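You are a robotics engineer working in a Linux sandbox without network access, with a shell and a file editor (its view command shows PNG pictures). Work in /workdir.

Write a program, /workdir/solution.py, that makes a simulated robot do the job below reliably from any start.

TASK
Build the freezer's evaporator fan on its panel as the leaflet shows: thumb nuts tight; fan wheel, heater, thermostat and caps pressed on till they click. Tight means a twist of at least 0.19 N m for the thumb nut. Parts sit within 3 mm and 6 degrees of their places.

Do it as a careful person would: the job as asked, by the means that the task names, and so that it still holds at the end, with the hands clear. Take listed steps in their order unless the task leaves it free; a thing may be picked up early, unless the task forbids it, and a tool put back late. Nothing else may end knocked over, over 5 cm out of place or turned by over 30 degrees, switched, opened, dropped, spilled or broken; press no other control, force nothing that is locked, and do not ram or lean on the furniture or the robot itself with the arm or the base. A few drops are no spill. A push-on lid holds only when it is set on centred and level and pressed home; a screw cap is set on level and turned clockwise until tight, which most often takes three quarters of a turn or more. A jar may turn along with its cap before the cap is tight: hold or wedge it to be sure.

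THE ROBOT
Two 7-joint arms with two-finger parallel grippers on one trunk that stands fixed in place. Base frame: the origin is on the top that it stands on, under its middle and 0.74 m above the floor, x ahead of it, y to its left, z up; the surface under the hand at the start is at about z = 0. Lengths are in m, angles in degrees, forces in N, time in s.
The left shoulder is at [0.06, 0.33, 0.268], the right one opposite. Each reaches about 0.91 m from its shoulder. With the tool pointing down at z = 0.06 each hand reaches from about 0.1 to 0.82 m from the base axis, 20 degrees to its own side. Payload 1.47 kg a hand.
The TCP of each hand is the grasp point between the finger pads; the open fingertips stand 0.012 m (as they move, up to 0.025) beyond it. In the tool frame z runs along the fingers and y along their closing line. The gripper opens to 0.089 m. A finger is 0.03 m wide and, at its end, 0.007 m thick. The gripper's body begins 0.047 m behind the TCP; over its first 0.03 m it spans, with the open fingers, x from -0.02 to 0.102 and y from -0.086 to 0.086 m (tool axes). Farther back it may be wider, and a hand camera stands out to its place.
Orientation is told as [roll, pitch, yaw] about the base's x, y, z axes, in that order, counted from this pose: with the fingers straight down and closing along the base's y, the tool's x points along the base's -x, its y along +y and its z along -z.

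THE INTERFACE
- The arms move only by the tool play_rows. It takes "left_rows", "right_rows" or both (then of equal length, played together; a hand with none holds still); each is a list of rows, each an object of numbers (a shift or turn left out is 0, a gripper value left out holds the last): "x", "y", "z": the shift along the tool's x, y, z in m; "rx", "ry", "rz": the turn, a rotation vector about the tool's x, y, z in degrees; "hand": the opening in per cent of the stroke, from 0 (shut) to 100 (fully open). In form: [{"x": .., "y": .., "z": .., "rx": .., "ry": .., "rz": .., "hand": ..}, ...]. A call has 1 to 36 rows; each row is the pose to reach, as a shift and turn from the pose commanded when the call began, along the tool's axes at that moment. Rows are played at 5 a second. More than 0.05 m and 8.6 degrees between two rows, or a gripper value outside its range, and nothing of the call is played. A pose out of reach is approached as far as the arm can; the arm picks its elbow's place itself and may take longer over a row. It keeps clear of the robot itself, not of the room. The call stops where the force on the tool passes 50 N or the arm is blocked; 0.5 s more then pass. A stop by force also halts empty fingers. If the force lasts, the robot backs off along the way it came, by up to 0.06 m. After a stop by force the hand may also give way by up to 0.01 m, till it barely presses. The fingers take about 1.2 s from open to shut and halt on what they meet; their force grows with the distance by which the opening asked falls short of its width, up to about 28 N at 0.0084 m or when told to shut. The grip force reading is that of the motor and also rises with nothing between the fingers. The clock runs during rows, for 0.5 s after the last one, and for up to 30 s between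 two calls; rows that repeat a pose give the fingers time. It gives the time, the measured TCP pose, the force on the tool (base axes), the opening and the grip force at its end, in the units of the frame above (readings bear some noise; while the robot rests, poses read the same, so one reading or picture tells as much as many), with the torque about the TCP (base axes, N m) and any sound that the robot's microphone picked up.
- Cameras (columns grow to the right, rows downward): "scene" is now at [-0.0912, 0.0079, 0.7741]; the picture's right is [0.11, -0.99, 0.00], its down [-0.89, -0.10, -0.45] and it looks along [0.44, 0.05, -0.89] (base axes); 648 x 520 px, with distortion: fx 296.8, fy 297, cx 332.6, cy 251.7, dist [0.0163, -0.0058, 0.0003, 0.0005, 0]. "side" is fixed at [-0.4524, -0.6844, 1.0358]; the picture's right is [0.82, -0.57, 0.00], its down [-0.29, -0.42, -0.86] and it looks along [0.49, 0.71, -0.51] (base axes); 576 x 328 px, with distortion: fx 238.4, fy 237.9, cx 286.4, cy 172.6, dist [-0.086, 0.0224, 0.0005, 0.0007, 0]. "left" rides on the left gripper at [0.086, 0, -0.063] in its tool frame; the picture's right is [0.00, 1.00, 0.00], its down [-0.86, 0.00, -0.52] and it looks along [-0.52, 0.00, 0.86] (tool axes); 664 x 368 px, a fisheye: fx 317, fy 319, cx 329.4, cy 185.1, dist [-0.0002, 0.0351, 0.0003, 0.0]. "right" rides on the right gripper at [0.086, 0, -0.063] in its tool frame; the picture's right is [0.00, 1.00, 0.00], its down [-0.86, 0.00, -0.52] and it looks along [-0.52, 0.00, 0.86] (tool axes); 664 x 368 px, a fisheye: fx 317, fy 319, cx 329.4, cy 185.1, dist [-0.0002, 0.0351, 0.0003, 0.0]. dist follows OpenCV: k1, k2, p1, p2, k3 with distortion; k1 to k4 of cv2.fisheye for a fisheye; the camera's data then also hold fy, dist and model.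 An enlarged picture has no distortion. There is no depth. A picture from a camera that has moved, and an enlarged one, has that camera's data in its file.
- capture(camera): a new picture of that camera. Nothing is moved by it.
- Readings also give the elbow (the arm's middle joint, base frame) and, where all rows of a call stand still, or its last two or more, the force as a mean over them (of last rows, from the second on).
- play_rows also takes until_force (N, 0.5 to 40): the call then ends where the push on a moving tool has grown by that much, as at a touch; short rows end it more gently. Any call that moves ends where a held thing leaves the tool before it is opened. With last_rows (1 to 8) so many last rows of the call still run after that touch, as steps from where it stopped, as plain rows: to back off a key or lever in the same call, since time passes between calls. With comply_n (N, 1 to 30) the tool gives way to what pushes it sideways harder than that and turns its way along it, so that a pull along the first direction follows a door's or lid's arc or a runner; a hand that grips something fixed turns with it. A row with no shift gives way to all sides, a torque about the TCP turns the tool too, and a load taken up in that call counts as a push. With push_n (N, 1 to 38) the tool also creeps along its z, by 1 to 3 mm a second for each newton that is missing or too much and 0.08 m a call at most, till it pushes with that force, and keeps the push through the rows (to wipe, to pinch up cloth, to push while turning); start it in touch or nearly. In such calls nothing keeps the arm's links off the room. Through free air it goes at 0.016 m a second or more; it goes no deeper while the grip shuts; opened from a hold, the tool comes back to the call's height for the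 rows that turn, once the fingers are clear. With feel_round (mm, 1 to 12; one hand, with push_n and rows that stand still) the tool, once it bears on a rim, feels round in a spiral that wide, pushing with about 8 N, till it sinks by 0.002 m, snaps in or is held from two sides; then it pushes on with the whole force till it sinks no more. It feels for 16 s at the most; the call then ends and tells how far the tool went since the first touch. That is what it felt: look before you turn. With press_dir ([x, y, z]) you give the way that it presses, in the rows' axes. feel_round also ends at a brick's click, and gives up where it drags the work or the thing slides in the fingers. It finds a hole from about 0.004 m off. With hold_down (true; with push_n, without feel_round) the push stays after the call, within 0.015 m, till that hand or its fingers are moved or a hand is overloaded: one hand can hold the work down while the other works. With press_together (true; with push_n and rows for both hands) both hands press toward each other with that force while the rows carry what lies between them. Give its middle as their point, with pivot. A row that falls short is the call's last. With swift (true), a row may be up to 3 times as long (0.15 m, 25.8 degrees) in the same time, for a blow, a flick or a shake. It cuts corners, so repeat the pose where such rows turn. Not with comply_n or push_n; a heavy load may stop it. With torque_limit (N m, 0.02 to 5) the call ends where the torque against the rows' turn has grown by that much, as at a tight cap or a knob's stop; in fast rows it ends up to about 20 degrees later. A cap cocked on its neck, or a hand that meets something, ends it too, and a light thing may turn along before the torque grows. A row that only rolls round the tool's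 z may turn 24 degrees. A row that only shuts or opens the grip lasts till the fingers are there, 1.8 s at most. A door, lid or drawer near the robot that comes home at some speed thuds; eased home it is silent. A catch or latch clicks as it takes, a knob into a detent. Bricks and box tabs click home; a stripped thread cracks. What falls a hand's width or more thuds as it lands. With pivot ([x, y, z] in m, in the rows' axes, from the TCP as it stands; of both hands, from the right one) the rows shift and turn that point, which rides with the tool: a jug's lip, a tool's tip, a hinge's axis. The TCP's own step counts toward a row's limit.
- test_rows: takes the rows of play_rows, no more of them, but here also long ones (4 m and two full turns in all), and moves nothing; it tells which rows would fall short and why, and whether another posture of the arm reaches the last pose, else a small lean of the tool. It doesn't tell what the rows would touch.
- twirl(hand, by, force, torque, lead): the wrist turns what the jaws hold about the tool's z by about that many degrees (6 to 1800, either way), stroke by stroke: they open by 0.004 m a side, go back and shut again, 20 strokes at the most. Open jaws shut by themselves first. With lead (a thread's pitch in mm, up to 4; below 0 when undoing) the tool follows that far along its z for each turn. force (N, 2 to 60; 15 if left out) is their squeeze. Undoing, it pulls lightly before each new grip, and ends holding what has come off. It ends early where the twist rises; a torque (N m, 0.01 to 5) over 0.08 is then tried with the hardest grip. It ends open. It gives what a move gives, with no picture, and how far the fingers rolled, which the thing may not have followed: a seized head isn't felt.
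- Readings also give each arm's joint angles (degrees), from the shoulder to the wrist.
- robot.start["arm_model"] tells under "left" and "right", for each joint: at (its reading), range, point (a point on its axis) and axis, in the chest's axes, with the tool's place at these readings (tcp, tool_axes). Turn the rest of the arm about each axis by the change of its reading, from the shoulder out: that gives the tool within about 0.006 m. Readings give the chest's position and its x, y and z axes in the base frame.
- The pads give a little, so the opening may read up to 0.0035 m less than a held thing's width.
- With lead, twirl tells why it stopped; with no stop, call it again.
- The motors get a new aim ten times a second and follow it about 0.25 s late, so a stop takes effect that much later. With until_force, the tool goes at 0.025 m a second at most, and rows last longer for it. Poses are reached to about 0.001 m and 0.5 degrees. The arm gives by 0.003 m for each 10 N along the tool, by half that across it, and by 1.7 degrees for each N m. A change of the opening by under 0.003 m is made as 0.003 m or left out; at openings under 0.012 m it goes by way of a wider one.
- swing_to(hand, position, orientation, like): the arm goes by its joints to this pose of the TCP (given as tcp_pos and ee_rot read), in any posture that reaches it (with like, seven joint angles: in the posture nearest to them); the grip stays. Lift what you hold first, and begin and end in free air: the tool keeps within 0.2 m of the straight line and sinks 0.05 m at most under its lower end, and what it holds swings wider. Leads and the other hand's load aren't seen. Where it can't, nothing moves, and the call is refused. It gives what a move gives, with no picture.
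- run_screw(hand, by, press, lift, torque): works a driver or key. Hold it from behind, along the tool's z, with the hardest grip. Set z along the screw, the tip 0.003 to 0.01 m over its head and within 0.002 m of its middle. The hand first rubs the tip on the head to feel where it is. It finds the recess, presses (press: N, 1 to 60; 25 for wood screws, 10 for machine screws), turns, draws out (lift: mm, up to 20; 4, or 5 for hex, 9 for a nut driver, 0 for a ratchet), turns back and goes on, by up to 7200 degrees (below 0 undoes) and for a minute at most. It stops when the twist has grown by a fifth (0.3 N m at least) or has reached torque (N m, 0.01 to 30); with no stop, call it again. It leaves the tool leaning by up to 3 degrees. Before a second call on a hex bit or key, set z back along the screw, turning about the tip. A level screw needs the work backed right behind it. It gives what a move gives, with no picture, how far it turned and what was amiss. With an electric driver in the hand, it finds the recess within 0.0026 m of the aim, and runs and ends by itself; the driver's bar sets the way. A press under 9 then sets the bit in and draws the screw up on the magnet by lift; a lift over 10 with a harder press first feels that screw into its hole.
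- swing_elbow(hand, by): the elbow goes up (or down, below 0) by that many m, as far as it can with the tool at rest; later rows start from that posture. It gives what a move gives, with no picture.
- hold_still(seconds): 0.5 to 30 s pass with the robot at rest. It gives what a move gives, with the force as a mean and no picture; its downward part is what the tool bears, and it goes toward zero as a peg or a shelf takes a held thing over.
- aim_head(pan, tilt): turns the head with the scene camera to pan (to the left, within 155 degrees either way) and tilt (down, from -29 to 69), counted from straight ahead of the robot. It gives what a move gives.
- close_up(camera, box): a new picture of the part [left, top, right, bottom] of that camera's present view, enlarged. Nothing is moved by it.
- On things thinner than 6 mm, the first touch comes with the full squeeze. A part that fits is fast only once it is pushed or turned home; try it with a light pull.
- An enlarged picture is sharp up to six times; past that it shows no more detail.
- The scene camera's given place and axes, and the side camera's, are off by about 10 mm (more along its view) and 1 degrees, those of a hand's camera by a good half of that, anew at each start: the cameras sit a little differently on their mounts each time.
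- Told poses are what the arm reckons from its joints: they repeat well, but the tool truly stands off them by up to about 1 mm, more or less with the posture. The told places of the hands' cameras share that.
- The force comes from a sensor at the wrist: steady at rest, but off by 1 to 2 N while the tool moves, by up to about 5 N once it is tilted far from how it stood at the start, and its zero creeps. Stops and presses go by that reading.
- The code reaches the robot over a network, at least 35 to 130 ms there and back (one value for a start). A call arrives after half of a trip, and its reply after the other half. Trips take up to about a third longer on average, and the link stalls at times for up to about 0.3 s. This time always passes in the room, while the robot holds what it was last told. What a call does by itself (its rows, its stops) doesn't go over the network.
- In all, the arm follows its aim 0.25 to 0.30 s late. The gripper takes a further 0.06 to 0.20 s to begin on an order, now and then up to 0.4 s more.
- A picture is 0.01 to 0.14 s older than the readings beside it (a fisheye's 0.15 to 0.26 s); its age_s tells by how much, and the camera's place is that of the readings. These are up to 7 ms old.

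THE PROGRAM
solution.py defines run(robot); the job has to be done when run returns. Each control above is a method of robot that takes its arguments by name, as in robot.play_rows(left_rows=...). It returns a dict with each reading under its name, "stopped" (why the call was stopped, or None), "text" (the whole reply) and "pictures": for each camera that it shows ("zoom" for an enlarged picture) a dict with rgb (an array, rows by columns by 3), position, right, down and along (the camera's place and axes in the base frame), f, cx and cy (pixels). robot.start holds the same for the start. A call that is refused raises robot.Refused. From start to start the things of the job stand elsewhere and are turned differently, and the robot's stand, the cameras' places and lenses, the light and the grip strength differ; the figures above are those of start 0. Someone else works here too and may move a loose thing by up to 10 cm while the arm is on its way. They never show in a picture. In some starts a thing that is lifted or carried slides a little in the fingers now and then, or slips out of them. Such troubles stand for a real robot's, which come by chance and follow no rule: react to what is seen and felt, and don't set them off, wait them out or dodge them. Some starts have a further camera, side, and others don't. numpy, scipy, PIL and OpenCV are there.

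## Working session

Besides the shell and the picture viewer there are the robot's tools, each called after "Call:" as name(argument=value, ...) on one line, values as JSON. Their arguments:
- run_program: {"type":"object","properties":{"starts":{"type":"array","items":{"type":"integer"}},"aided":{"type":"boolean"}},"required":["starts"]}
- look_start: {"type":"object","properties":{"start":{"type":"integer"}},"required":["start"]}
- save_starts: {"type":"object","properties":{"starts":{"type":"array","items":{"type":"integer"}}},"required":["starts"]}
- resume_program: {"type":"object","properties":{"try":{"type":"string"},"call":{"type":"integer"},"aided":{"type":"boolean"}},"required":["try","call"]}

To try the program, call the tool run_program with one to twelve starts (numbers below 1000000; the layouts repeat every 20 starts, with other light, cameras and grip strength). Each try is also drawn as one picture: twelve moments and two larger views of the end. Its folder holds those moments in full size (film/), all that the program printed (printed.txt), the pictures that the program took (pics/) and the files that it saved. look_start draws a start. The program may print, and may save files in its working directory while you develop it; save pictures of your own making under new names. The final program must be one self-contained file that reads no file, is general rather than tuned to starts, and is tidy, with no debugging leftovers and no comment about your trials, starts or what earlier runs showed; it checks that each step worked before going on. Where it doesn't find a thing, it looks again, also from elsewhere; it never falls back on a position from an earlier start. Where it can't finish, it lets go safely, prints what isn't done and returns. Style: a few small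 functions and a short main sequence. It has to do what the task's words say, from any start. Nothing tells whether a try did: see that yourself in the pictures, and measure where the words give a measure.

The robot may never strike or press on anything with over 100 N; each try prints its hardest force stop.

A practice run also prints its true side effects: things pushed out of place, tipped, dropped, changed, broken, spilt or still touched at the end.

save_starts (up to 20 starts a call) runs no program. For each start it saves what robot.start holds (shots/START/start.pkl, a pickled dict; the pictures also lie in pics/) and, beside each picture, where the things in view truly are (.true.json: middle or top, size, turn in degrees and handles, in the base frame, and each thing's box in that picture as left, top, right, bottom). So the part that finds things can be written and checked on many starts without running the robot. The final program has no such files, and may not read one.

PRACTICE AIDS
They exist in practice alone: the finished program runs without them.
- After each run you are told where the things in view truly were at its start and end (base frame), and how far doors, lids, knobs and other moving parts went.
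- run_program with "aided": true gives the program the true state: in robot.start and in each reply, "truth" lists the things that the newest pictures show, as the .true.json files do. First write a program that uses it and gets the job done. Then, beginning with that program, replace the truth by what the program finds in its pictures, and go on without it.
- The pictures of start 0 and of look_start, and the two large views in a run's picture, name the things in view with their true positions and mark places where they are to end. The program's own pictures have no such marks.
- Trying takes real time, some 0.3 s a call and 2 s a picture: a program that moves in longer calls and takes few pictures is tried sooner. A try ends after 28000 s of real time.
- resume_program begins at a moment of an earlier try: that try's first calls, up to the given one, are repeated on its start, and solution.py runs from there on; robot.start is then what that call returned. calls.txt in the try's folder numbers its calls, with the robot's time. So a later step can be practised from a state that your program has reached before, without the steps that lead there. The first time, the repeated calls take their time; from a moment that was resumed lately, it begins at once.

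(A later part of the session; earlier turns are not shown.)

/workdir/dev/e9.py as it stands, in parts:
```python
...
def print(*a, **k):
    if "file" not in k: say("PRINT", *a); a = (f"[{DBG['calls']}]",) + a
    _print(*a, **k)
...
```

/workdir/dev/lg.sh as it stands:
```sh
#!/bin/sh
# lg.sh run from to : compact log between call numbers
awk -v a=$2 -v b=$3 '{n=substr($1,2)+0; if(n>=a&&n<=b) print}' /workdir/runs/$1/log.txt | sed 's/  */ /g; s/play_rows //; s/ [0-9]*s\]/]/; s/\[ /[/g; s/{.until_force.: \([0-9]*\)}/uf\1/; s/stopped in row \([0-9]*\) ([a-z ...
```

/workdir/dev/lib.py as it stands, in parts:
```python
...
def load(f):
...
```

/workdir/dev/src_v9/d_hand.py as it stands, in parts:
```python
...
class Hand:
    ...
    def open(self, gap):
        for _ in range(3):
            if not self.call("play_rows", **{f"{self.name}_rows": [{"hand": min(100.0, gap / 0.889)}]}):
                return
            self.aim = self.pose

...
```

```bash
cd /workdir && sh dev/lg.sh 043_start2 610 706 400 | grep -v "fit P " | sed "s/'centre': //g; s/'yaw': //g; s/'tilt': //g" | cut -c1-230
```

```text
[610] [337. 112. 245.2] [-0.7, 0.0, -130.3] F [-0.6, -0.3, -0.2] gap 22.4 
[610] ===== 12 grommet
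[611] swing_to [239.8 -520. 300.1] [0.2, -0.1, 179.9] F [-0.5, -0.1, -0.5] gap 22.4 [-48 -44 1 141 0 82 -47]
[612] swing_to [460.8 72. 245. ] [-0.2, -20.1, 41.3] F [-0.6, 0.0, 0.5] gap 22.0 [-46 -18 81 119 -2 59 -102]
[613] CROWD 0
[614] TRUTH [{[0.466, 0.075, 0.007], -48.0, 90}, {[0.319, -0.397, 0.01], -119.0, 0}, {[0.338, 0.113, 0.122], 85.0, 0}, {[0.279, -0.389, 0.01], -7.0, 0}]
[615] [461.9 72.9 244.8] [-0.3, -20.0, 41.6] F [-0.5, -0.1, 0.2] gap 24.9 
[616] [462.2 69.9 102.3] [0.3, -19.8, 41.5] F [-0.6, -0.5, 0.5] gap 24.9 stops so far: 1, the hardest at 50 N r6 the force on the tool passed its limit at 50 N (the readings are from after the stop)
[617] fit grommet~ 0.99/270 [466. 74.54 -0.32 -0. 0.01 42.18] d [1.7 1.06 -3.13 -0. 0. 0.08]
[617] fit grommet 0.46/273 [465.53 74.09 2.32 -0.01 -0.02 -0. ] d [1.22 2.11 -1.68 -0.01 -0.02 -0. ]
[617] fit grommet 0.36/277 [458.97 68.19 -0.81 -0.01 0.01 0. ] d [2.17 2.21 -4.81 -0.01 0.01 0. ]
[617] fit grommet~ 0.99/270 [465.99 74.53 -0.31 -0. 0.01 42.18] d [3.19 2.55 -4.31 -0. 0. 0.93]
[617] fit grommet~ 0.34/235 [463.21 69.86 4.44 -0.04 0.02 131.2 ] d [0.4 -2.12 0.44 -0.02 -0.02 -0.05]
[617] SEEN grommet lean -20 period 180 0.69@[466. 75. -0.]
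[618] uf6 [462.3 70. 101.6] [0.2, -19.6, 41.6] F [0.9, 0.0, 1.4] gap 24.9 stops so far: 1, the hardest at 50 N r2 TOUCH
[618] PRINT grommet: the fingers did not get to the part
[619] [461.6 69.5 244.7] [0.2, -20.0, 41.6] F [-0.6, -0.2, 0.2] gap 24.9 stops so far: 1, the hardest at 50 N
[620] SEEN grommet lean -20 period 180 0.52@[465. 73. 3.]
[620] TRUTH [{[0.466, 0.075, 0.007], -48.0, 90}, {[0.319, -0.397, 0.01], -119.0, 0}, {[0.338, 0.113, 0.122], 85.0, 0}, {[0.279, -0.389, 0.01], -7.0, 0}]
[621] swing_to [239.3 519.8 299.9] [-0.1, 0.1, -180.0] F [-0.3, -0.3, 0.0] gap 24.9 [-48 -44 1 142 1 82 -47] stops so far: 1, the hardest at 50 N
[622] swing_to [413. -330. 437.3] [0.5, 49.9, -179.5] F [-0.7, -0.1, -0.3] gap 22.4 [0 -60 0 150 0 40 0] stops so far: 1, the hardest at 50 N
[623] swing_to [432.7 -320.3 528.5] [-74.1, 37.2, 115.3] F [-0.8, 0.3, -0.3] gap 22.4 [0 -60 0 150 50 20 0] stops so far: 1, the hardest at 50 N
[624] swing_to [432.9 -330.6 536.9] [-92.9, -9.8, 107.3] F [-0.6, 0.3, 0.0] gap 22.4 [0 -60 0 150 100 18 0] stops so far: 1, the hardest at 50 N
[625] swing_to [431.5 -348.4 510.4] [-104.3, -53.9, 107.3] F [-0.5, 0.4, 0.1] gap 22.4 [-3 -60 2 151 143 12 4] stops so far: 1, the hardest at 50 N
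[626] swing_to [350.9 -394.8 359.2] [-35.9, -54.5, 30.8] F [-0.9, 0.3, 0.0] gap 22.4 [2 -60 0 150 157 -30 4] stops so far: 1, the hardest at 50 N
[627] swing_to [277.4 -386.7 244.9] [0.0, -0.3, 90.1] F [-0.7, 0.0, -0.3] gap 22.4 [47 -30 -42 134 159 -70 -74] stops so far: 1, the hardest at 50 N
[628] CROWD 19
[629] TRUTH [{[0.466, 0.075, 0.007], -48.0, 90}, {[0.319, -0.397, 0.01], -119.0, 0}, {[0.338, 0.113, 0.122], 85.0, 0}, {[0.279, -0.389, 0.01], -7.0, 0}]
[630] [277.2 -386.8 244.8] [0.0, -0.2, 90.0] F [-0.7, 0.0, -0.6] gap 25.3 stops so far: 1, the hardest at 50 N
[631] [279.4 -388.1 70. ] [0.0, -0.2, 90.0] F [-0.7, 0.0, -0.6] gap 25.3 stops so far: 1, the hardest at 50 N
[632] fit grommet 1.00/292 [278.8 -388.34 4.21 -0. -0.02 -0. ] d [-0.52 -0.53 1.13 -0. -0.02 0. ]
[632] fit grommet 1.00/292 [278.8 -388.34 4.21 -0. -0.02 -0. ] d [-0.52 -0.53 0.21 -0. -0.02 -0. ]
[632] fit grommet 0.18/267 [294.59 -396.92 4.59 -0. 0.01 0. ] d [0.27 -0.11 0.59 -0. 0.01 0. ]
[632] fit grommet 0.08/175 [293.26 -372.01 3.82 0. 0. -0. ] d [0.43 -0.7 -0.18 0. 0. -0. ]
[632] fit grommet 0.09/171 [264.22 -371.65 3.98 0. -0. 0. ] d [-0.1 -0.34 -0.02 0. -0. 0. ]
[632] SEEN grommet lean 0 period 0 1.00@[279. -388. 4.]
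[632] fit grommet~ 0.46/299 [280.35 -394.58 3.74 -0. -0.03 -4.18] d [-0.47 -0.77 -0.26 -0. -0.03 -4.18]
[632] fit grommet~ 0.39/300 [279.44 -393.52 4.69 -0. 0. 97.17] d [-1.39 0.29 0.69 -0. -0. 7.17]
[632] fit grommet~ 0.31/306 [281.15 -402.97 3.74 -0. 0. 21.37] d [0.33 -0.16 -0.26 -0. 0. 0.74]
[632] fit grommet~ 0.28/306 [281.66 -402.22 2.99 0.01 -0.01 110.59] d [0.84 0.59 -1.01 0.01 0. -0.04]
[633] uf6 [278. -388. 30.9] [0.1, 0.1, 90.0] F [-0.7, -0.2, -0.5] gap 25.3 stops so far: 1, the hardest at 50 N
[634] [279.2 -387.8 30.8] [0.1, 0.1, 90.0] F [-0.5, -0.1, -0.4] gap 14.7 stops so far: 1, the hardest at 50 N
[635] fit grommet 0.98/255 [279.08 -388.19 4.46 -0.2 0.55 0. ] d [0.28 0.15 0.26 -0.2 0.57 0. ]
[636] uf9 [278.8 -388.5 51.2] [0.1, 0.1, 90.0] F [-0.7, -0.1, -0.4] gap 14.7 stops so far: 1, the hardest at 50 N
[637] [278.2 -387.8 244.9] [0.0, 0.1, 90.0] F [-0.4, 0.0, -0.4] gap 14.7 stops so far: 1, the hardest at 50 N
[638] swing_to [350.6 -394.5 359.7] [-36.1, -54.4, 30.5] F [-0.6, 0.0, -0.1] gap 14.7 [2 -60 0 150 157 -30 4] stops so far: 1, the hardest at 50 N
[639] swing_to [431.8 -347.8 511.5] [-103.5, -53.6, 106.8] F [-0.4, 0.3, 0.0] gap 14.7 [0 -60 0 150 145 10 0] stops so far: 1, the hardest at 50 N
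[640] swing_to [433.3 -330.9 537.6] [-92.7, -9.4, 107.1] F [-0.7, 0.2, -0.3] gap 14.7 [-1 -60 0 150 99 17 1] stops so far: 1, the hardest at 50 N
[641] swing_to [432.7 -319.6 529.2] [-73.7, 37.2, 115.8] F [-0.6, 0.3, -0.3] gap 14.7 [0 -60 0 150 49 20 0] stops so far: 1, the hardest at 50 N
[642] swing_to [412.5 -330.3 436.9] [-0.2, 50.2, 179.8] F [-0.7, 0.2, 0.0] gap 14.7 [0 -60 0 150 0 40 0] stops so far: 1, the hardest at 50 N
[643] swing_to [359.6 -15.1 244.7] [-0.6, -0.1, 169.9] F [-0.8, -0.2, -0.5] gap 14.7 [47 -8 -1 122 0 65 56] stops so far: 1, the hardest at 50 N
[644] CROWD 9
[645] fit grommet 0.99/256 [359.76 -14.89 218.25 0.34 -0.17 79.9 ] d [-0.16 0.06 -0.11 0.2 0.1 0. ]
[647] [360.1 -13.1 199.4] [-0.1, 0.0, 169.9] F [-0.6, -0.2, -0.5] gap 14.7 stops so far: 1, the hardest at 50 N
[648] fit grommet 0.99/258 [360.29 -13.15 172.98 -0.1 0.22 79.9 ] d [0.02 -0.02 0.03 -0.03 0.03 -0. ]
[650] uf6 [360.3 -13.4 176.3] [-0.1, 0.0, 169.9] F [-0.8, 0.0, -0.4] gap 14.7 stops so far: 1, the hardest at 50 N
[651] fit grommet 0.99/257 [360.57 -13.48 149.99 -0.15 0.18 79.9 ] d [0.08 -0.04 0.11 -0.01 -0.06 0. ]
[653] uf6 [360.4 -13.7 173.2] [-0.1, 0.0, 169.9] F [-0.7, -0.1, -0.4] gap 14.7 stops so far: 1, the hardest at 50 N
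[654] uf6 [360.6 -13.5 167.2] [-0.1, 0.0, 169.9] F [-0.7, 0.0, -0.5] gap 15.2 stops so far: 1, the hardest at 50 N
[655] uf6 [360.1 -13.4 145.7] [-0.5, -0.2, 169.9] F [-0.7, -0.1, -0.2] gap 15.6 stops so far: 1, the hardest at 50 N
[656] uf6 [359.8 -13.8 142.4] [-0.5, -0.1, 169.9] F [-0.8, -0.3, 2.3] gap 15.6 stops so far: 1, the hardest at 50 N
[657] fit grommet 1.00/161 [359.56 -13.59 116.3 3.16 2.47 79.88] d [-0.5 0.1 0.21 0.57 3.55 0.01]
[657] HEIGHT grommet 0.16
[658] [360. -13.6 141.3] [0.0, 0.0, 169.9] F [-0.6, -0.3, -0.2] gap 22.4 stops so far: 1, the hardest at 50 N
[659] [360. -13.3 165.9] [-0.2, 0.1, 169.9] F [-0.7, -0.2, -0.5] gap 22.4 stops so far: 1, the hardest at 50 N
[661] fit grommet 0.96/229 [359.69 -13.42 115.97 -0.02 -0.13 79.87] d [-0.45 -0.04 -0.3 0.12 -0.1 0. ]
[661] SEATED grommet [-0.12 0.44 -0.3 -0.08 -0.13 -0. ] tool [-0.44 0.12 0.3 ]
[662] [359.8 -13. 245.4] [-0.2, 0.1, 169.9] F [-0.7, 0.0, -0.3] gap 22.4 stops so far: 1, the hardest at 50 N
[662] ===== 13 grommet
[663] swing_to [239.6 -520.1 299.5] [0.0, -0.1, -180.0] F [-0.6, 0.0, 0.1] gap 22.4 [-48 -44 1 141 0 82 -47] stops so far: 1, the hardest at 50 N
[664] swing_to [461.6 70.7 244.8] [-0.1, -20.0, 42.5] F [-0.3, -0.6, 0.2] gap 24.9 [-48 -18 83 118 -2 59 -102] stops so far: 1, the hardest at 50 N
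[665] CROWD 1
[666] TRUTH [{[0.466, 0.075, 0.007], -48.0, 90}, {[0.319, -0.397, 0.01], -119.0, 0}, {[0.338, 0.113, 0.122], 85.0, 0}, {[0.36, -0.013, 0.122], 71.0, 0}]
[667] [461.7 70.9 244.8] [0.0, -20.0, 42.5] F [-0.3, -0.2, 0.4] gap 24.9 stops so far: 1, the hardest at 50 N
[668] [464.4 74.5 74.2] [0.0, -18.6, 42.3] F [3.2, 5.1, 3.7] gap 24.9 stops so far: 1, the hardest at 50 N
[669] fit grommet~ 0.96/289 [466.28 74.66 0.06 -0. 0. 42.15] d [0.79 1.05 -2.64 -0.01 0.01 -0.08]
[669] fit grommet 0.36/295 [465.83 74.27 2.76 -0.01 0. 0. ] d [1.85 2.15 -1.24 -0.01 0. 0. ]
[669] fit grommet 0.54/295 [461.33 70.27 -2.79 -0.01 -0.03 -0. ] d [4.84 4.15 -6.79 -0.01 -0.03 -0. ]
[669] fit grommet 0.20/283 [480.89 70.33 3.89 -0. -0.01 -0. ] d [0.4 -0.29 -0.11 -0. -0.01 -0. ]
[669] fit grommet~ 0.97/289 [466.27 74.66 0.07 -0. 0.01 42.15] d [2.29 2.54 -3.93 -0. 0.01 0.9 ]
[669] fit grommet~ 0.40/219 [462.58 69.89 4.61 0. -0. 133.48] d [-1.4 -2.23 0.61 0. 0. 2.23]
[669] SEEN grommet lean -20 period 180 0.67@[466. 75. 0.]
[670] uf6 [463.9 73.7 68.1] [0.0, -18.3, 42.3] F [1.2, 1.3, 1.6] gap 24.9 stops so far: 1, the hardest at 50 N r3 TOUCH
[670] PRINT grommet: the fingers did not get to the part
[671] [462.7 73.5 245.5] [0.0, -18.7, 42.3] F [-0.5, -0.5, 0.5] gap 24.9 stops so far: 1, the hardest at 50 N
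[672] TRUTH [{[0.466, 0.075, 0.007], -48.0, 90}, {[0.319, -0.397, 0.01], -119.0, 0}, {[0.337, 0.111, 0.122], 85.0, 0}, {[0.355, -0.019, 0.145], 87.0, 64}]
[673] swing_to [241. 519.5 300. ] [0.0, -0.2, 179.9] F [-0.1, -0.3, 0.0] gap 24.9 [-48 -44 1 141 1 82 -47] stops so far: 1, the hardest at 50 N
[674] swing_to [319.5 -385.8 245.4] [0.2, 0.2, 90.2] F [-0.8, -0.2, 0.0] gap 22.4 [-13 -43 1 150 0 73 77] stops so far: 1, the hardest at 50 N
[675] CROWD 4
[676] TRUTH [{[0.466, 0.075, 0.007], -48.0, 90}, {[0.319, -0.397, 0.01], -119.0, 0}, {[0.337, 0.111, 0.122], 85.0, 0}, {[0.355, -0.019, 0.145], 87.0, 64}]
[677] [319.5 -385.9 245.5] [0.1, 0.2, 90.2] F [-0.7, 0.0, -0.2] gap 25.3 stops so far: 1, the hardest at 50 N
[678] [317.7 -386.1 69.9] [0.2, 0.2, 90.2] F [-0.7, 0.0, -0.2] gap 25.3 stops so far: 1, the hardest at 50 N
[679] fit grommet 1.00/296 [318.11 -396.19 3.87 -0. 0.04 0. ] d [-0.1 0.29 0.68 -0. 0.04 0. ]
[679] fit grommet 1.00/296 [318.11 -396.19 3.88 -0. 0.04 0. ] d [-0.1 0.29 -0.12 -0. 0.04 0. ]
[679] fit grommet 0.26/304 [307.5 -408.29 4.42 -0. 0. 0. ] d [-0.22 0.19 0.42 -0. 0. 0. ]
[679] fit grommet 0.25/305 [330. -406.91 4.03 0. -0. 0. ] d [-0.21 0.08 0.03 0. -0. 0. ]
[679] SEEN grommet lean 0 period 0 1.00@[318. -396. 4.]
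[679] fit grommet~ 0.36/297 [317.99 -397.1 2.98 0. -0. 87.61] d [-0.23 0.89 -1.02 0. -0. 5.11]
[679] fit grommet~ 0.39/304 [319.59 -399.28 5.2 0. -0. 171.11] d [1.38 -1.29 1.2 0. 0. -1.39]
[680] uf6 [317.9 -386.4 30.9] [0.2, 0.2, 90.2] F [-0.5, 0.2, -0.2] gap 25.3 stops so far: 1, the hardest at 50 N
[681] [317.9 -386.4 30.9] [0.2, 0.2, 90.2] F [-0.3, 0.1, 0.2] gap 14.3 stops so far: 1, the hardest at 50 N
[682] fit grommet 0.95/254 [317.72 -395.75 4.14 -0.18 0.17 0. ] d [-0.39 0.45 0.27 -0.17 0.13 0. ]
[683] uf9 [318.5 -386.4 51.1] [0.2, 0.2, 90.2] F [-0.6, -0.2, -0.5] gap 14.3 stops so far: 1, the hardest at 50 N
[684] [318.5 -385.5 244.6] [0.1, 0.2, 90.2] F [-0.7, 0.4, -0.5] gap 14.3 stops so far: 1, the hardest at 50 N
[685] swing_to [216.4 83.5 245.3] [0.2, 0.1, -59.8] F [-0.7, -0.3, -0.3] gap 14.3 [65 -6 4 121 0 65 -51] stops so far: 1, the hardest at 50 N
[686] CROWD 8
[687] fit grommet 0.96/258 [211.87 91.63 218.6 0.09 0.14 -150. ] d [-0.04 -0.01 0.08 -0.03 0.07 0. ]
[689] [215.5 81.6 199.9] [0.1, 0.1, -59.9] F [-0.6, -0.1, -0.3] gap 14.3 stops so far: 1, the hardest at 50 N
[690] fit grommet 0.97/258 [210.89 89.78 173.28 -0.14 0.18 -150.1 ] d [-0.05 0.06 0.07 0.03 0.08 0. ]
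[692] uf6 [215.5 80.8 177. ] [0.1, 0.0, -60.4] F [-0.8, -0.3, -0.4] gap 14.3 stops so far: 1, the hardest at 50 N
[693] fit grommet 0.96/257 [211.02 88.93 150.3 -0.02 0.06 -150.6 ] d [0.04 -0.04 -0.06 0.02 -0.05 -0. ]
[695] uf6 [215.6 80.9 173.6] [0.1, 0.0, -60.4] F [-0.7, 0.1, -0.6] gap 14.3 stops so far: 1, the hardest at 50 N
[696] uf6 [215.6 80.9 168.1] [0.1, 0.0, -60.4] F [-0.4, -0.1, -0.2] gap 14.3 stops so far: 1, the hardest at 50 N
[697] uf6 [215.8 80.9 146. ] [0.1, 0.0, -60.4] F [-1.0, 0.0, -0.8] gap 14.7 stops so far: 1, the hardest at 50 N
[698] uf6 [215.9 81.2 142.8] [0.1, 0.1, -60.4] F [-0.9, -0.9, 2.4] gap 14.7 stops so far: 1, the hardest at 50 N
[699] fit grommet 0.98/176 [211.47 89.24 116.13 -0.09 0.1 -150.6 ] d [0.07 -0.13 0.01 -0.07 0.01 0. ]
[699] HEIGHT grommet 0.2
[700] [215.6 80.7 141.1] [0.1, 0.1, -60.4] F [-0.7, 0.0, -0.5] gap 21.6 stops so far: 1, the hardest at 50 N
[701] [215.8 80.8 166.4] [0.1, 0.1, -60.4] F [-0.6, 0.0, -0.7] gap 21.6 stops so far: 1, the hardest at 50 N
[703] fit grommet 0.98/256 [211.14 89.33 116.51 -0.13 0.03 -150.48] d [-0.08 0.82 0.3 0.04 0.04 -0. ]
[703] SEATED grommet [-0.33 -0.75 0.3 -0.06 -0.02 -0. ] tool [0.75 0.34 -0.3 ]
[704] [215.8 80.1 245.5] [0.2, -0.1, -60.4] F [-0.9, 0.0, -0.6] gap 21.6 stops so far: 1, the hardest at 50 N
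[704] ===== 14 grommet
[705] swing_to [330.2 -230.1 245. ] [0.0, 0.1, -90.2] F [-0.6, 0.1, -0.4] gap 21.6 [21 -38 0 147 0 71 -69] stops so far: 1, the hardest at 50 N
[706] TRUTH [{[0.466, 0.075, 0.007], -48.0, 90}, {[0.212, 0.09, 0.122], 97.0, 0}, {[0.337, 0.111, 0.122], 85.0, 0}, {[0.355, -0.019, 0.145], 88.0, 64}]
```

```bash
cd /workdir && cat dev/slips.py; python3 dev/slips.py | cut -c1-200; grep -l "slipped" runs/041_*/printed.txt; grep -h "slipped\|shifted" runs/041_*/printed.txt
```

```text
import glob,re
for f in sorted(glob.glob('runs/0*/log.txt')):
    ls=[l for l in open(f).read().split('\n') if re.match(r'\[\d+ \d+s\] (play_rows|swing_to|twirl|PRINT)',l)]
    if re.match(r'runs/0(3[5789])',f): continue
    for i,l in enumerate(ls):
        if 'slipped out' in l:
            j=max((k for k in range(i) if "'until_force': 9" in ls[k]),default=None)
            if j is None: continue
            t=lambda l:int(re.match(r'\[\d+ (\d+)s',l)[1])
            print(f.split('/')[1], l.split('PRINT')[1].split(':')[0].strip(), 'moves after lift',i-1-j,'dt',t(ls[i-1])-t(ls[j-1]), '|', re.sub(' +',' ',ls[i-1])[:75])
027_start1 grommet moves after lift 3 dt 18 | [685 1374s] play_rows right [261.5 119.3 245.1] [-0.1, 0.0, -107.3] F [0.1,
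027_start1 guard moves after lift 1 dt 5 | [746 1469s] play_rows right [ 426.5 -239.3 242.8] [0.0, 0.2, -165.4] F [-0.
027_start2 bush moves after lift 3 dt 16 | [203 313s] play_rows left [286.9 38.1 245.2] [0.2, 0.1, 165.0] F [-0.2, 0.1
027_start2 bush moves after lift 3 dt 15 | [237 371s] play_rows left [287. 38.2 245.4] [0.0, -0.1, 165.4] F [0.0, -0.1
027_start2 bush moves after lift 3 dt 16 | [271 429s] play_rows left [287.1 37.7 244.9] [0.1, 0.0, 165.2] F [0.2, -0.2
027_start2 bush moves after lift 3 dt 16 | [305 487s] play_rows left [287. 37.8 244.9] [-0.1, -0.1, 165.2] F [-0.3, 0.
027_start2 bush moves after lift 3 dt 15 | [339 544s] play_rows left [287.3 38.2 244.6] [0.0, -0.1, 165.4] F [0.1, -0.
027_start2 bush moves after lift 3 dt 15 | [373 602s] play_rows left [286.8 38.1 244.9] [0.1, 0.0, 165.8] F [-0.1, -0.
027_start2 bush moves after lift 3 dt 16 | [407 660s] play_rows left [286.9 37.6 244.8] [0.0, 0.0, 165.2] F [-0.4, -0.
027_start2 bush moves after lift 3 dt 15 | [441 717s] play_rows left [286.5 38.7 245.3] [0.1, -0.3, 165.4] F [-0.4, 0.
029_start19 thumb nut moves after lift 1 dt 4 | [231 395s] play_rows left [274.3 549.2 242.3] [0.1, 0.1, -84.9] F [-0.2, -0
029_start19 grommet moves after lift 24 dt 83 | [712 1376s] play_rows right [255.2 101.7 167.2] [0.0, 0.1, -31.6] F [0.6, 0
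029_start27 motor moves after lift 1 dt 3 | [137 254s] play_rows left [358.4 306.6 244.9] [-0.3, 0.1, 96.3] F [-0.5, -0
034_start25 grommet moves after lift 8 dt 24 | [594 1219s] play_rows right [351.9 5. 245.1] [0.2, 0.0, 149.0] F [0.0, -0.1
034_start25 grommet moves after lift 8 dt 24 | [654 1321s] play_rows right [351.6 5.5 245.3] [0.1, 0.3, 148.8] F [-0.2, 0.
034_start32 grommet moves after lift 3 dt 14 | [553 1146s] play_rows right [360.2 27.2 244.3] [-0.2, -0.5, 173.0] F [0.8, 
036_start41 thumb nut moves after lift 1 dt 5 | [295 667s] play_rows left [316.5 442.5 234.1] [0.2, 0.0, -89.9] F [-0.3, -0
040_start60 guard moves after lift 1 dt 5 | [582 1211s] play_rows right [ 426.4 -240.1 244.1] [-0.1, 0.1, -179.8] F [0.
040_start63 thumb nut moves after lift 1 dt 5 | [234 404s] play_rows left [254. 421.8 205.7] [0.1, -0.1, -74.9] F [-0.3, -0
040_start67 thumb nut moves after lift 1 dt 5 | [319 721s] play_rows left [210. 428.9 186.2] [0.2, -0.1, 0.3] F [-0.2, -0.4
040_start68 thermostat moves after lift 4 dt 12 | [368 911s] play_rows right {'until_force': 6} [386.5 -91.5 60. ] [0.3, 0.4,
042_start76 spacer moves after lift 7 dt 22 | [48 126s] play_rows left {'until_force': 6} [415.1 40.5 105.7] [0.1, -0.3, 
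042_start79 spacer moves after lift 9 dt 28 | [80 184s] play_rows left [282.8 163.3 104.3] [0.2, -0.5, 88.5] F [0.2, 0.2,
042_start79 thumb nut moves after lift 1 dt 4 | [246 449s] play_rows left [273.3 547.9 205.4] [0.1, 0.3, -90.0] F [0.1, -0.
042_start79 guard moves after lift 2 dt 8 | [783 1564s] swing_to right [320.4 160.1 246.4] [-0.3, -0.1, -164.2] F [0.0,
043_start0 grommet moves after lift 13 dt 32 | [523 1122s] play_rows right [268.1 92.9 244.8] [-0.4, -0.3, -73.2] F [-1.1,
043_start0 guard moves after lift 6 dt 15 | [638 1300s] play_rows right [315. 17.5 204.1] [0.4, 0.1, 166.9] F [-0.7, 0.
043_start1 thumb nut moves after lift 12 dt 28 | [300 676s] play_rows left [256. 53.4 121.1] [0.4, -0.1, -176.9] F [0.4, -0.
043_start1 thermostat moves after lift 6 dt 17 | [381 976s] play_rows right [ 372.5 -105.2 245.6] [0.1, 1.5, -156.9] F [0.0,
043_start2 strap moves after lift 10 dt 20 | [209 351s] play_rows left [285.4 38.2 245. ] [0.0, -0.1, -169.6] F [-0.1, -
043_start2 thumb nut moves after lift 11 dt 24 | [296 642s] play_rows left [243.7 123.4 244.7] [0.4, -0.4, 15.4] F [-0.3, -0
043_start2 grommet moves after lift 8 dt 23 | [561 1271s] play_rows right [341.4 114. 244.8] [0.0, -0.1, -135.1] F [-0.4,
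043_start2 guard moves after lift 6 dt 15 | [809 1663s] play_rows right [350.5 -89.1 245.2] [-0.2, 0.4, -169.9] F [-0.7
043_start3 grommet moves after lift 9 dt 25 | [521 1184s] play_rows right [349.8 155. 245.2] [0.0, -0.3, -120.9] F [0.1, 
043_start3 grommet moves after lift 9 dt 25 | [567 1276s] play_rows right [350.9 153.8 245.5] [0.0, 0.2, -126.9] F [-0.2,
043_start3 guard moves after lift 6 dt 15 | [731 1544s] play_rows right [312. 5.8 244.8] [-0.3, -0.1, -70.9] F [0.0, -0
043_start4 bush moves after lift 6 dt 19 | [164 299s] play_rows left [373.1 85.5 244.7] [-0.7, -0.3, 81.3] F [0.2, 0.4
043_start4 strap moves after lift 8 dt 16 | [195 348s] play_rows left [402. 126.4 282.2] [-0.2, 8.4, 116.5] F [0.1, 0.3
043_start5 thumb nut moves after lift 6 dt 15 | [241 411s] play_rows left [375. 242.1 245.2] [-0.3, -0.2, -135.7] F [0.2, 0
043_start5 thumb nut moves after lift 13 dt 30 | [332 721s] play_rows left [430.5 306.8 505. ] [57.8, 47.5, -130.3] F [0.8, 
043_start6 motor moves after lift 6 dt 12 | [135 254s] play_rows left [378.8 158.3 244.9] [0.1, 0.3, 152.1] F [-0.2, -0
043_start6 guard moves after lift 6 dt 13 | [594 1227s] play_rows right [389.7 -52.3 244.5] [-0.3, 0.2, 152.2] F [0.3, 
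043_start7 thumb nut moves after lift 1 dt 5 | [292 647s] play_rows left [208.6 428.7 52.1] [-0.1, 0.0, 0.0] F [0.0, -0.3,
043_start7 heater moves after lift 7 dt 17 | [445 1045s] play_rows right [267.4 20.7 63.2] [0.0, 0.0, -78.9] F [0.5, 0.3
043_start7 guard moves after lift 6 dt 15 | [631 1338s] play_rows right [405.2 -55.6 244.5] [-0.1, 0.1, -169.6] F [0.4,
043_start8 thumb nut moves after lift 6 dt 15 | [235 394s] play_rows left [352.8 292. 244.3] [0.3, -0.5, -140.4] F [0.1, -0
043_start8 thumb nut moves after lift 5 dt 13 | [305 670s] play_rows left [368.4 36.1 244.9] [0.4, 0.2, 134.7] F [-0.3, -0.
043_start9 thumb nut moves after lift 11 dt 24 | [251 408s] play_rows left [300. 166.3 245.2] [0.5, -0.5, 173.8] F [0.0, -0.
runs/041_start82/printed.txt
grommet: the part slipped out of the fingers
guard: the part slipped out of the fingers
```

```bash
cd /workdir && for s in 3 6 7; do echo == $s; grep -n "DROP 15" -A14 runs/043_start$s/log.txt | grep "DROP\|TRUTH\|PRINT" | cut -c1-150; ls runs/043_start$s/v*.jpg | tail -32 | xargs -n1 basename | tr '\n' ' '; echo; done; cat dev/mont.py; cat runs/043_start1/printed.txt | tail -30 | cut -c1-250
```

```text
== 3
823:[727 1539s] DROP 15 guard path [  82.1    16.3   212.05    0.31   -0.39 -180.  ]
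828-[731 1544s] PRINT guard: the part slipped out of the fingers
829-[732 1544s] TRUTH [{'centre': [0.324, -0.002, 0.105], 'yaw': 15.0, 'tilt': 43}]
v0718.jpg v0721.jpg v0722.jpg v0732.jpg v0737.jpg v0739.jpg v0740.jpg v0742.jpg v0744.jpg v0746.jpg v0748.jpg v0750.jpg v0752.jpg v0755.jpg v0757.jpg v0759.jpg v0761.jpg v0763.jpg v0765.jpg v0767.jpg v0769.jpg v0771.jpg v0773.jpg v0775.jpg v0777.jpg v0779.jpg v0781.jpg v0784.jpg v0786.jpg v0788.jpg v0790.jpg v0792.jpg 
== 6
678:[590 1222s] DROP 15 guard path [-43.8   53.73 211.99   0.1   -0.07 179.88]
683-[594 1227s] PRINT guard: the part slipped out of the fingers
684-[595 1227s] TRUTH [{'centre': [0.383, -0.06, 0.13], 'yaw': -105.0, 'tilt': 42}]
v0581.jpg v0584.jpg v0585.jpg v0595.jpg v0600.jpg v0602.jpg v0603.jpg v0605.jpg v0607.jpg v0609.jpg v0611.jpg v0613.jpg v0615.jpg v0618.jpg v0620.jpg v0622.jpg v0624.jpg v0626.jpg v0628.jpg v0630.jpg v0632.jpg v0634.jpg v0636.jpg v0638.jpg v0640.jpg v0642.jpg v0644.jpg v0647.jpg v0649.jpg v0651.jpg v0653.jpg v0655.jpg 
== 7
704:[627 1333s] DROP 15 guard path [   5.54  100.4   213.05   -0.08    0.06 -179.95]
709-[631 1338s] PRINT guard: the part slipped out of the fingers
710-[632 1338s] TRUTH [{'centre': [0.407, -0.031, 0.04], 'yaw': -80.0, 'tilt': 28}]
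v0618.jpg v0621.jpg v0622.jpg v0632.jpg v0637.jpg v0639.jpg v0640.jpg v0642.jpg v0644.jpg v0646.jpg v0648.jpg v0650.jpg v0652.jpg v0655.jpg v0657.jpg v0659.jpg v0661.jpg v0663.jpg v0665.jpg v0667.jpg v0669.jpg v0671.jpg v0673.jpg v0675.jpg v0677.jpg v0679.jpg v0681.jpg v0684.jpg v0686.jpg v0688.jpg v0690.jpg v0692.jpg 
import sys,cv2,numpy as np
out,cols,*fs=sys.argv[1:]; cols=int(cols)
ims=[cv2.imread(f) for f in fs]
H=max(i.shape[0] for i in ims); W=max(i.shape[1] for i in ims)
ims=[cv2.copyMakeBorder(i,0,H-i.shape[0],0,W-i.shape[1],0) for i in ims]
while len(ims)%cols: ims.append(np.zeros_like(ims[0]))
cv2.imwrite(out,np.vstack([np.hstack(ims[r:r+cols]) for r in range(0,len(ims),cols)]))
DROPS {7: 'low', 9: 'path', 15: 'high'}
[300] thumb nut: the part slipped out of the fingers
[381] thermostat: the part slipped out of the fingers
[390] thermostat: the part is not on its seat
[419] thermostat: things no longer lie as they did
[427] thermostat: the part is not on its seat
[456] thermostat: things no longer lie as they did
[464] thermostat: the part is not on its seat
[516] Stopped: no thermostat was found. Not put on: thermostat, heater, grommet, grommet, grommet, grommet, guard, cap, cap, cap, cap
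```

View /workdir/runs/043_start1/film.png

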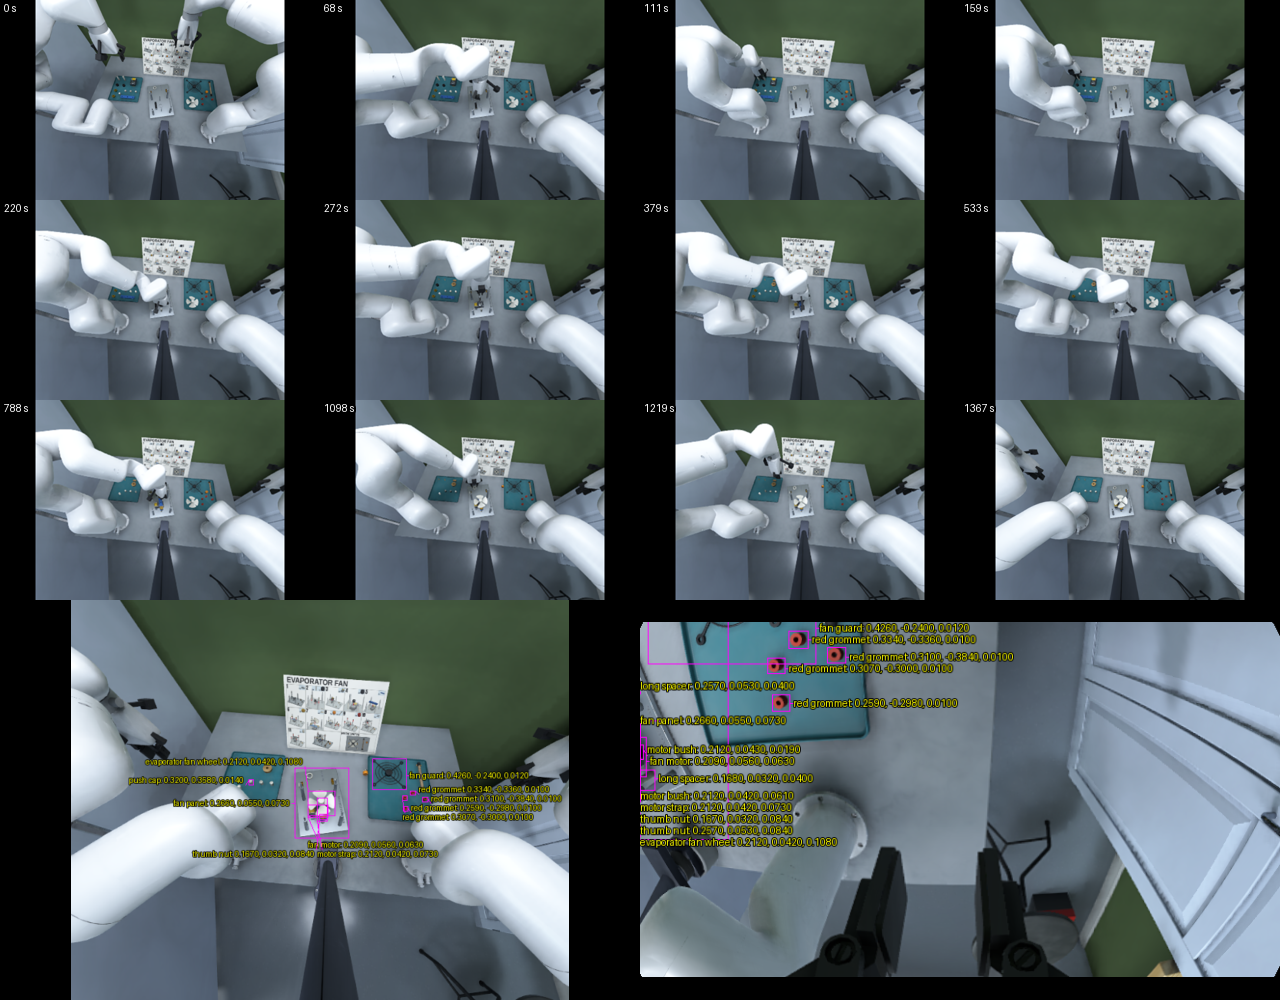

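```bash
cd /workdir && cat > dev/raw.py <<'E'
import sys,pickle,cv2,numpy as np
out,cols,*fs=sys.argv[1:]; cols=int(cols); ims=[]
for f in fs:
    r,c=f.split(':'); im=cv2.imdecode(pickle.load(open(f'/workdir/runs/{r}/v{int(c):04d}.pkl','rb'))['png'],1)
    cv2.putText(im,f,(5,18),0,.55,(0,255,255),1); ims.append(im)
H=max(i.shape[0] for i in ims); W=max(i.shape[1] for i in ims)
ims=[cv2.copyMakeBorder(i,0,H-i.shape[0],0,W-i.shape[1],0) for i in ims]
while len(ims)%cols: ims.append(np.zeros_like(ims[0]))
cv2.imwrite(out,np.vstack([np.hstack(ims[r:r+cols]) for r in range(0,len(ims),cols)])); print(W,H)
E
grep -n "TRUTH\|DROP\|PRINT" runs/043_start9/log.txt | head -8 | cut -c1-200; grep -n "TRUTH\|DROP\|PRINT" runs/043_start4/log.txt | sed -n 1,14p | cut -c1-200
python3 dev/raw.py viz/a.png 3 043_start1:407 043_start1:382 043_start3:732 043_start6:595 043_start7:632 042_start79:784
```

```text
27:[24 82s] DROPS {6: 'path', 10: 'high', 15: 'path', 19: 'path'}
264:[247 404s] DROP 6 thumb nut path [   0.25 -119.2   218.14    0.06   -0.18   80.01]
269:[251 408s] PRINT thumb nut: the part slipped out of the fingers
271:[252 408s] TRUTH [{'centre': [0.347, 0.271, 0.017], 'yaw': 178.0, 'tilt': 145}, {'centre': [0.197, 0.428, 0.011], 'yaw': -84.0, 'tilt': 0}]
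274:[255 421s] TRUTH [{'centre': [0.347, 0.271, 0.017], 'yaw': 178.0, 'tilt': 145}, {'centre': [0.197, 0.428, 0.011], 'yaw': -84.0, 'tilt': 0}]
275:[255 421s] PRINT thumb nut: things no longer lie as they did
276:[256 421s] TRUTH [{'centre': [0.347, 0.271, 0.017], 'yaw': 178.0, 'tilt': 145}, {'centre': [0.197, 0.428, 0.011], 'yaw': -84.0, 'tilt': 0}]
286:[263 442s] PRINT thumb nut: the part is not on its seat
26:[24 87s] DROPS {4: 'over', 8: 'over', 15: 'low'}
169:[157 288s] DROP 4 bush over [  -0.07    0.32  213.68    0.11    0.06 -110.05]
177:[164 299s] PRINT bush: the part slipped out of the fingers
210:[195 348s] PRINT strap: the part slipped out of the fingers
211:[196 348s] TRUTH [{'centre': [0.395, 0.133, 0.024], 'yaw': -155.0, 'tilt': 90}]
221:[203 360s] PRINT strap: the part is not on its seat
223:[205 363s] TRUTH [{'centre': [0.395, 0.133, 0.024], 'yaw': -155.0, 'tilt': 90}]
225:[207 367s] TRUTH [{'centre': [0.395, 0.133, 0.024], 'yaw': -155.0, 'tilt': 90}]
227:[209 372s] TRUTH [{'centre': [0.395, 0.133, 0.024], 'yaw': -155.0, 'tilt': 90}]
229:[211 377s] TRUTH [{'centre': [0.395, 0.133, 0.024], 'yaw': -155.0, 'tilt': 90}]
231:[213 381s] TRUTH [{'centre': [0.395, 0.133, 0.024], 'yaw': -155.0, 'tilt': 90}]
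233:[215 386s] TRUTH [{'centre': [0.395, 0.133, 0.024], 'yaw': -155.0, 'tilt': 90}]
236:[218 396s] TRUTH [{'centre': [0.395, 0.133, 0.024], 'yaw': -155.0, 'tilt': 90}]
238:[220 400s] TRUTH [{'centre': [0.395, 0.133, 0.024], 'yaw': -155.0, 'tilt': 90}]
664 664
```

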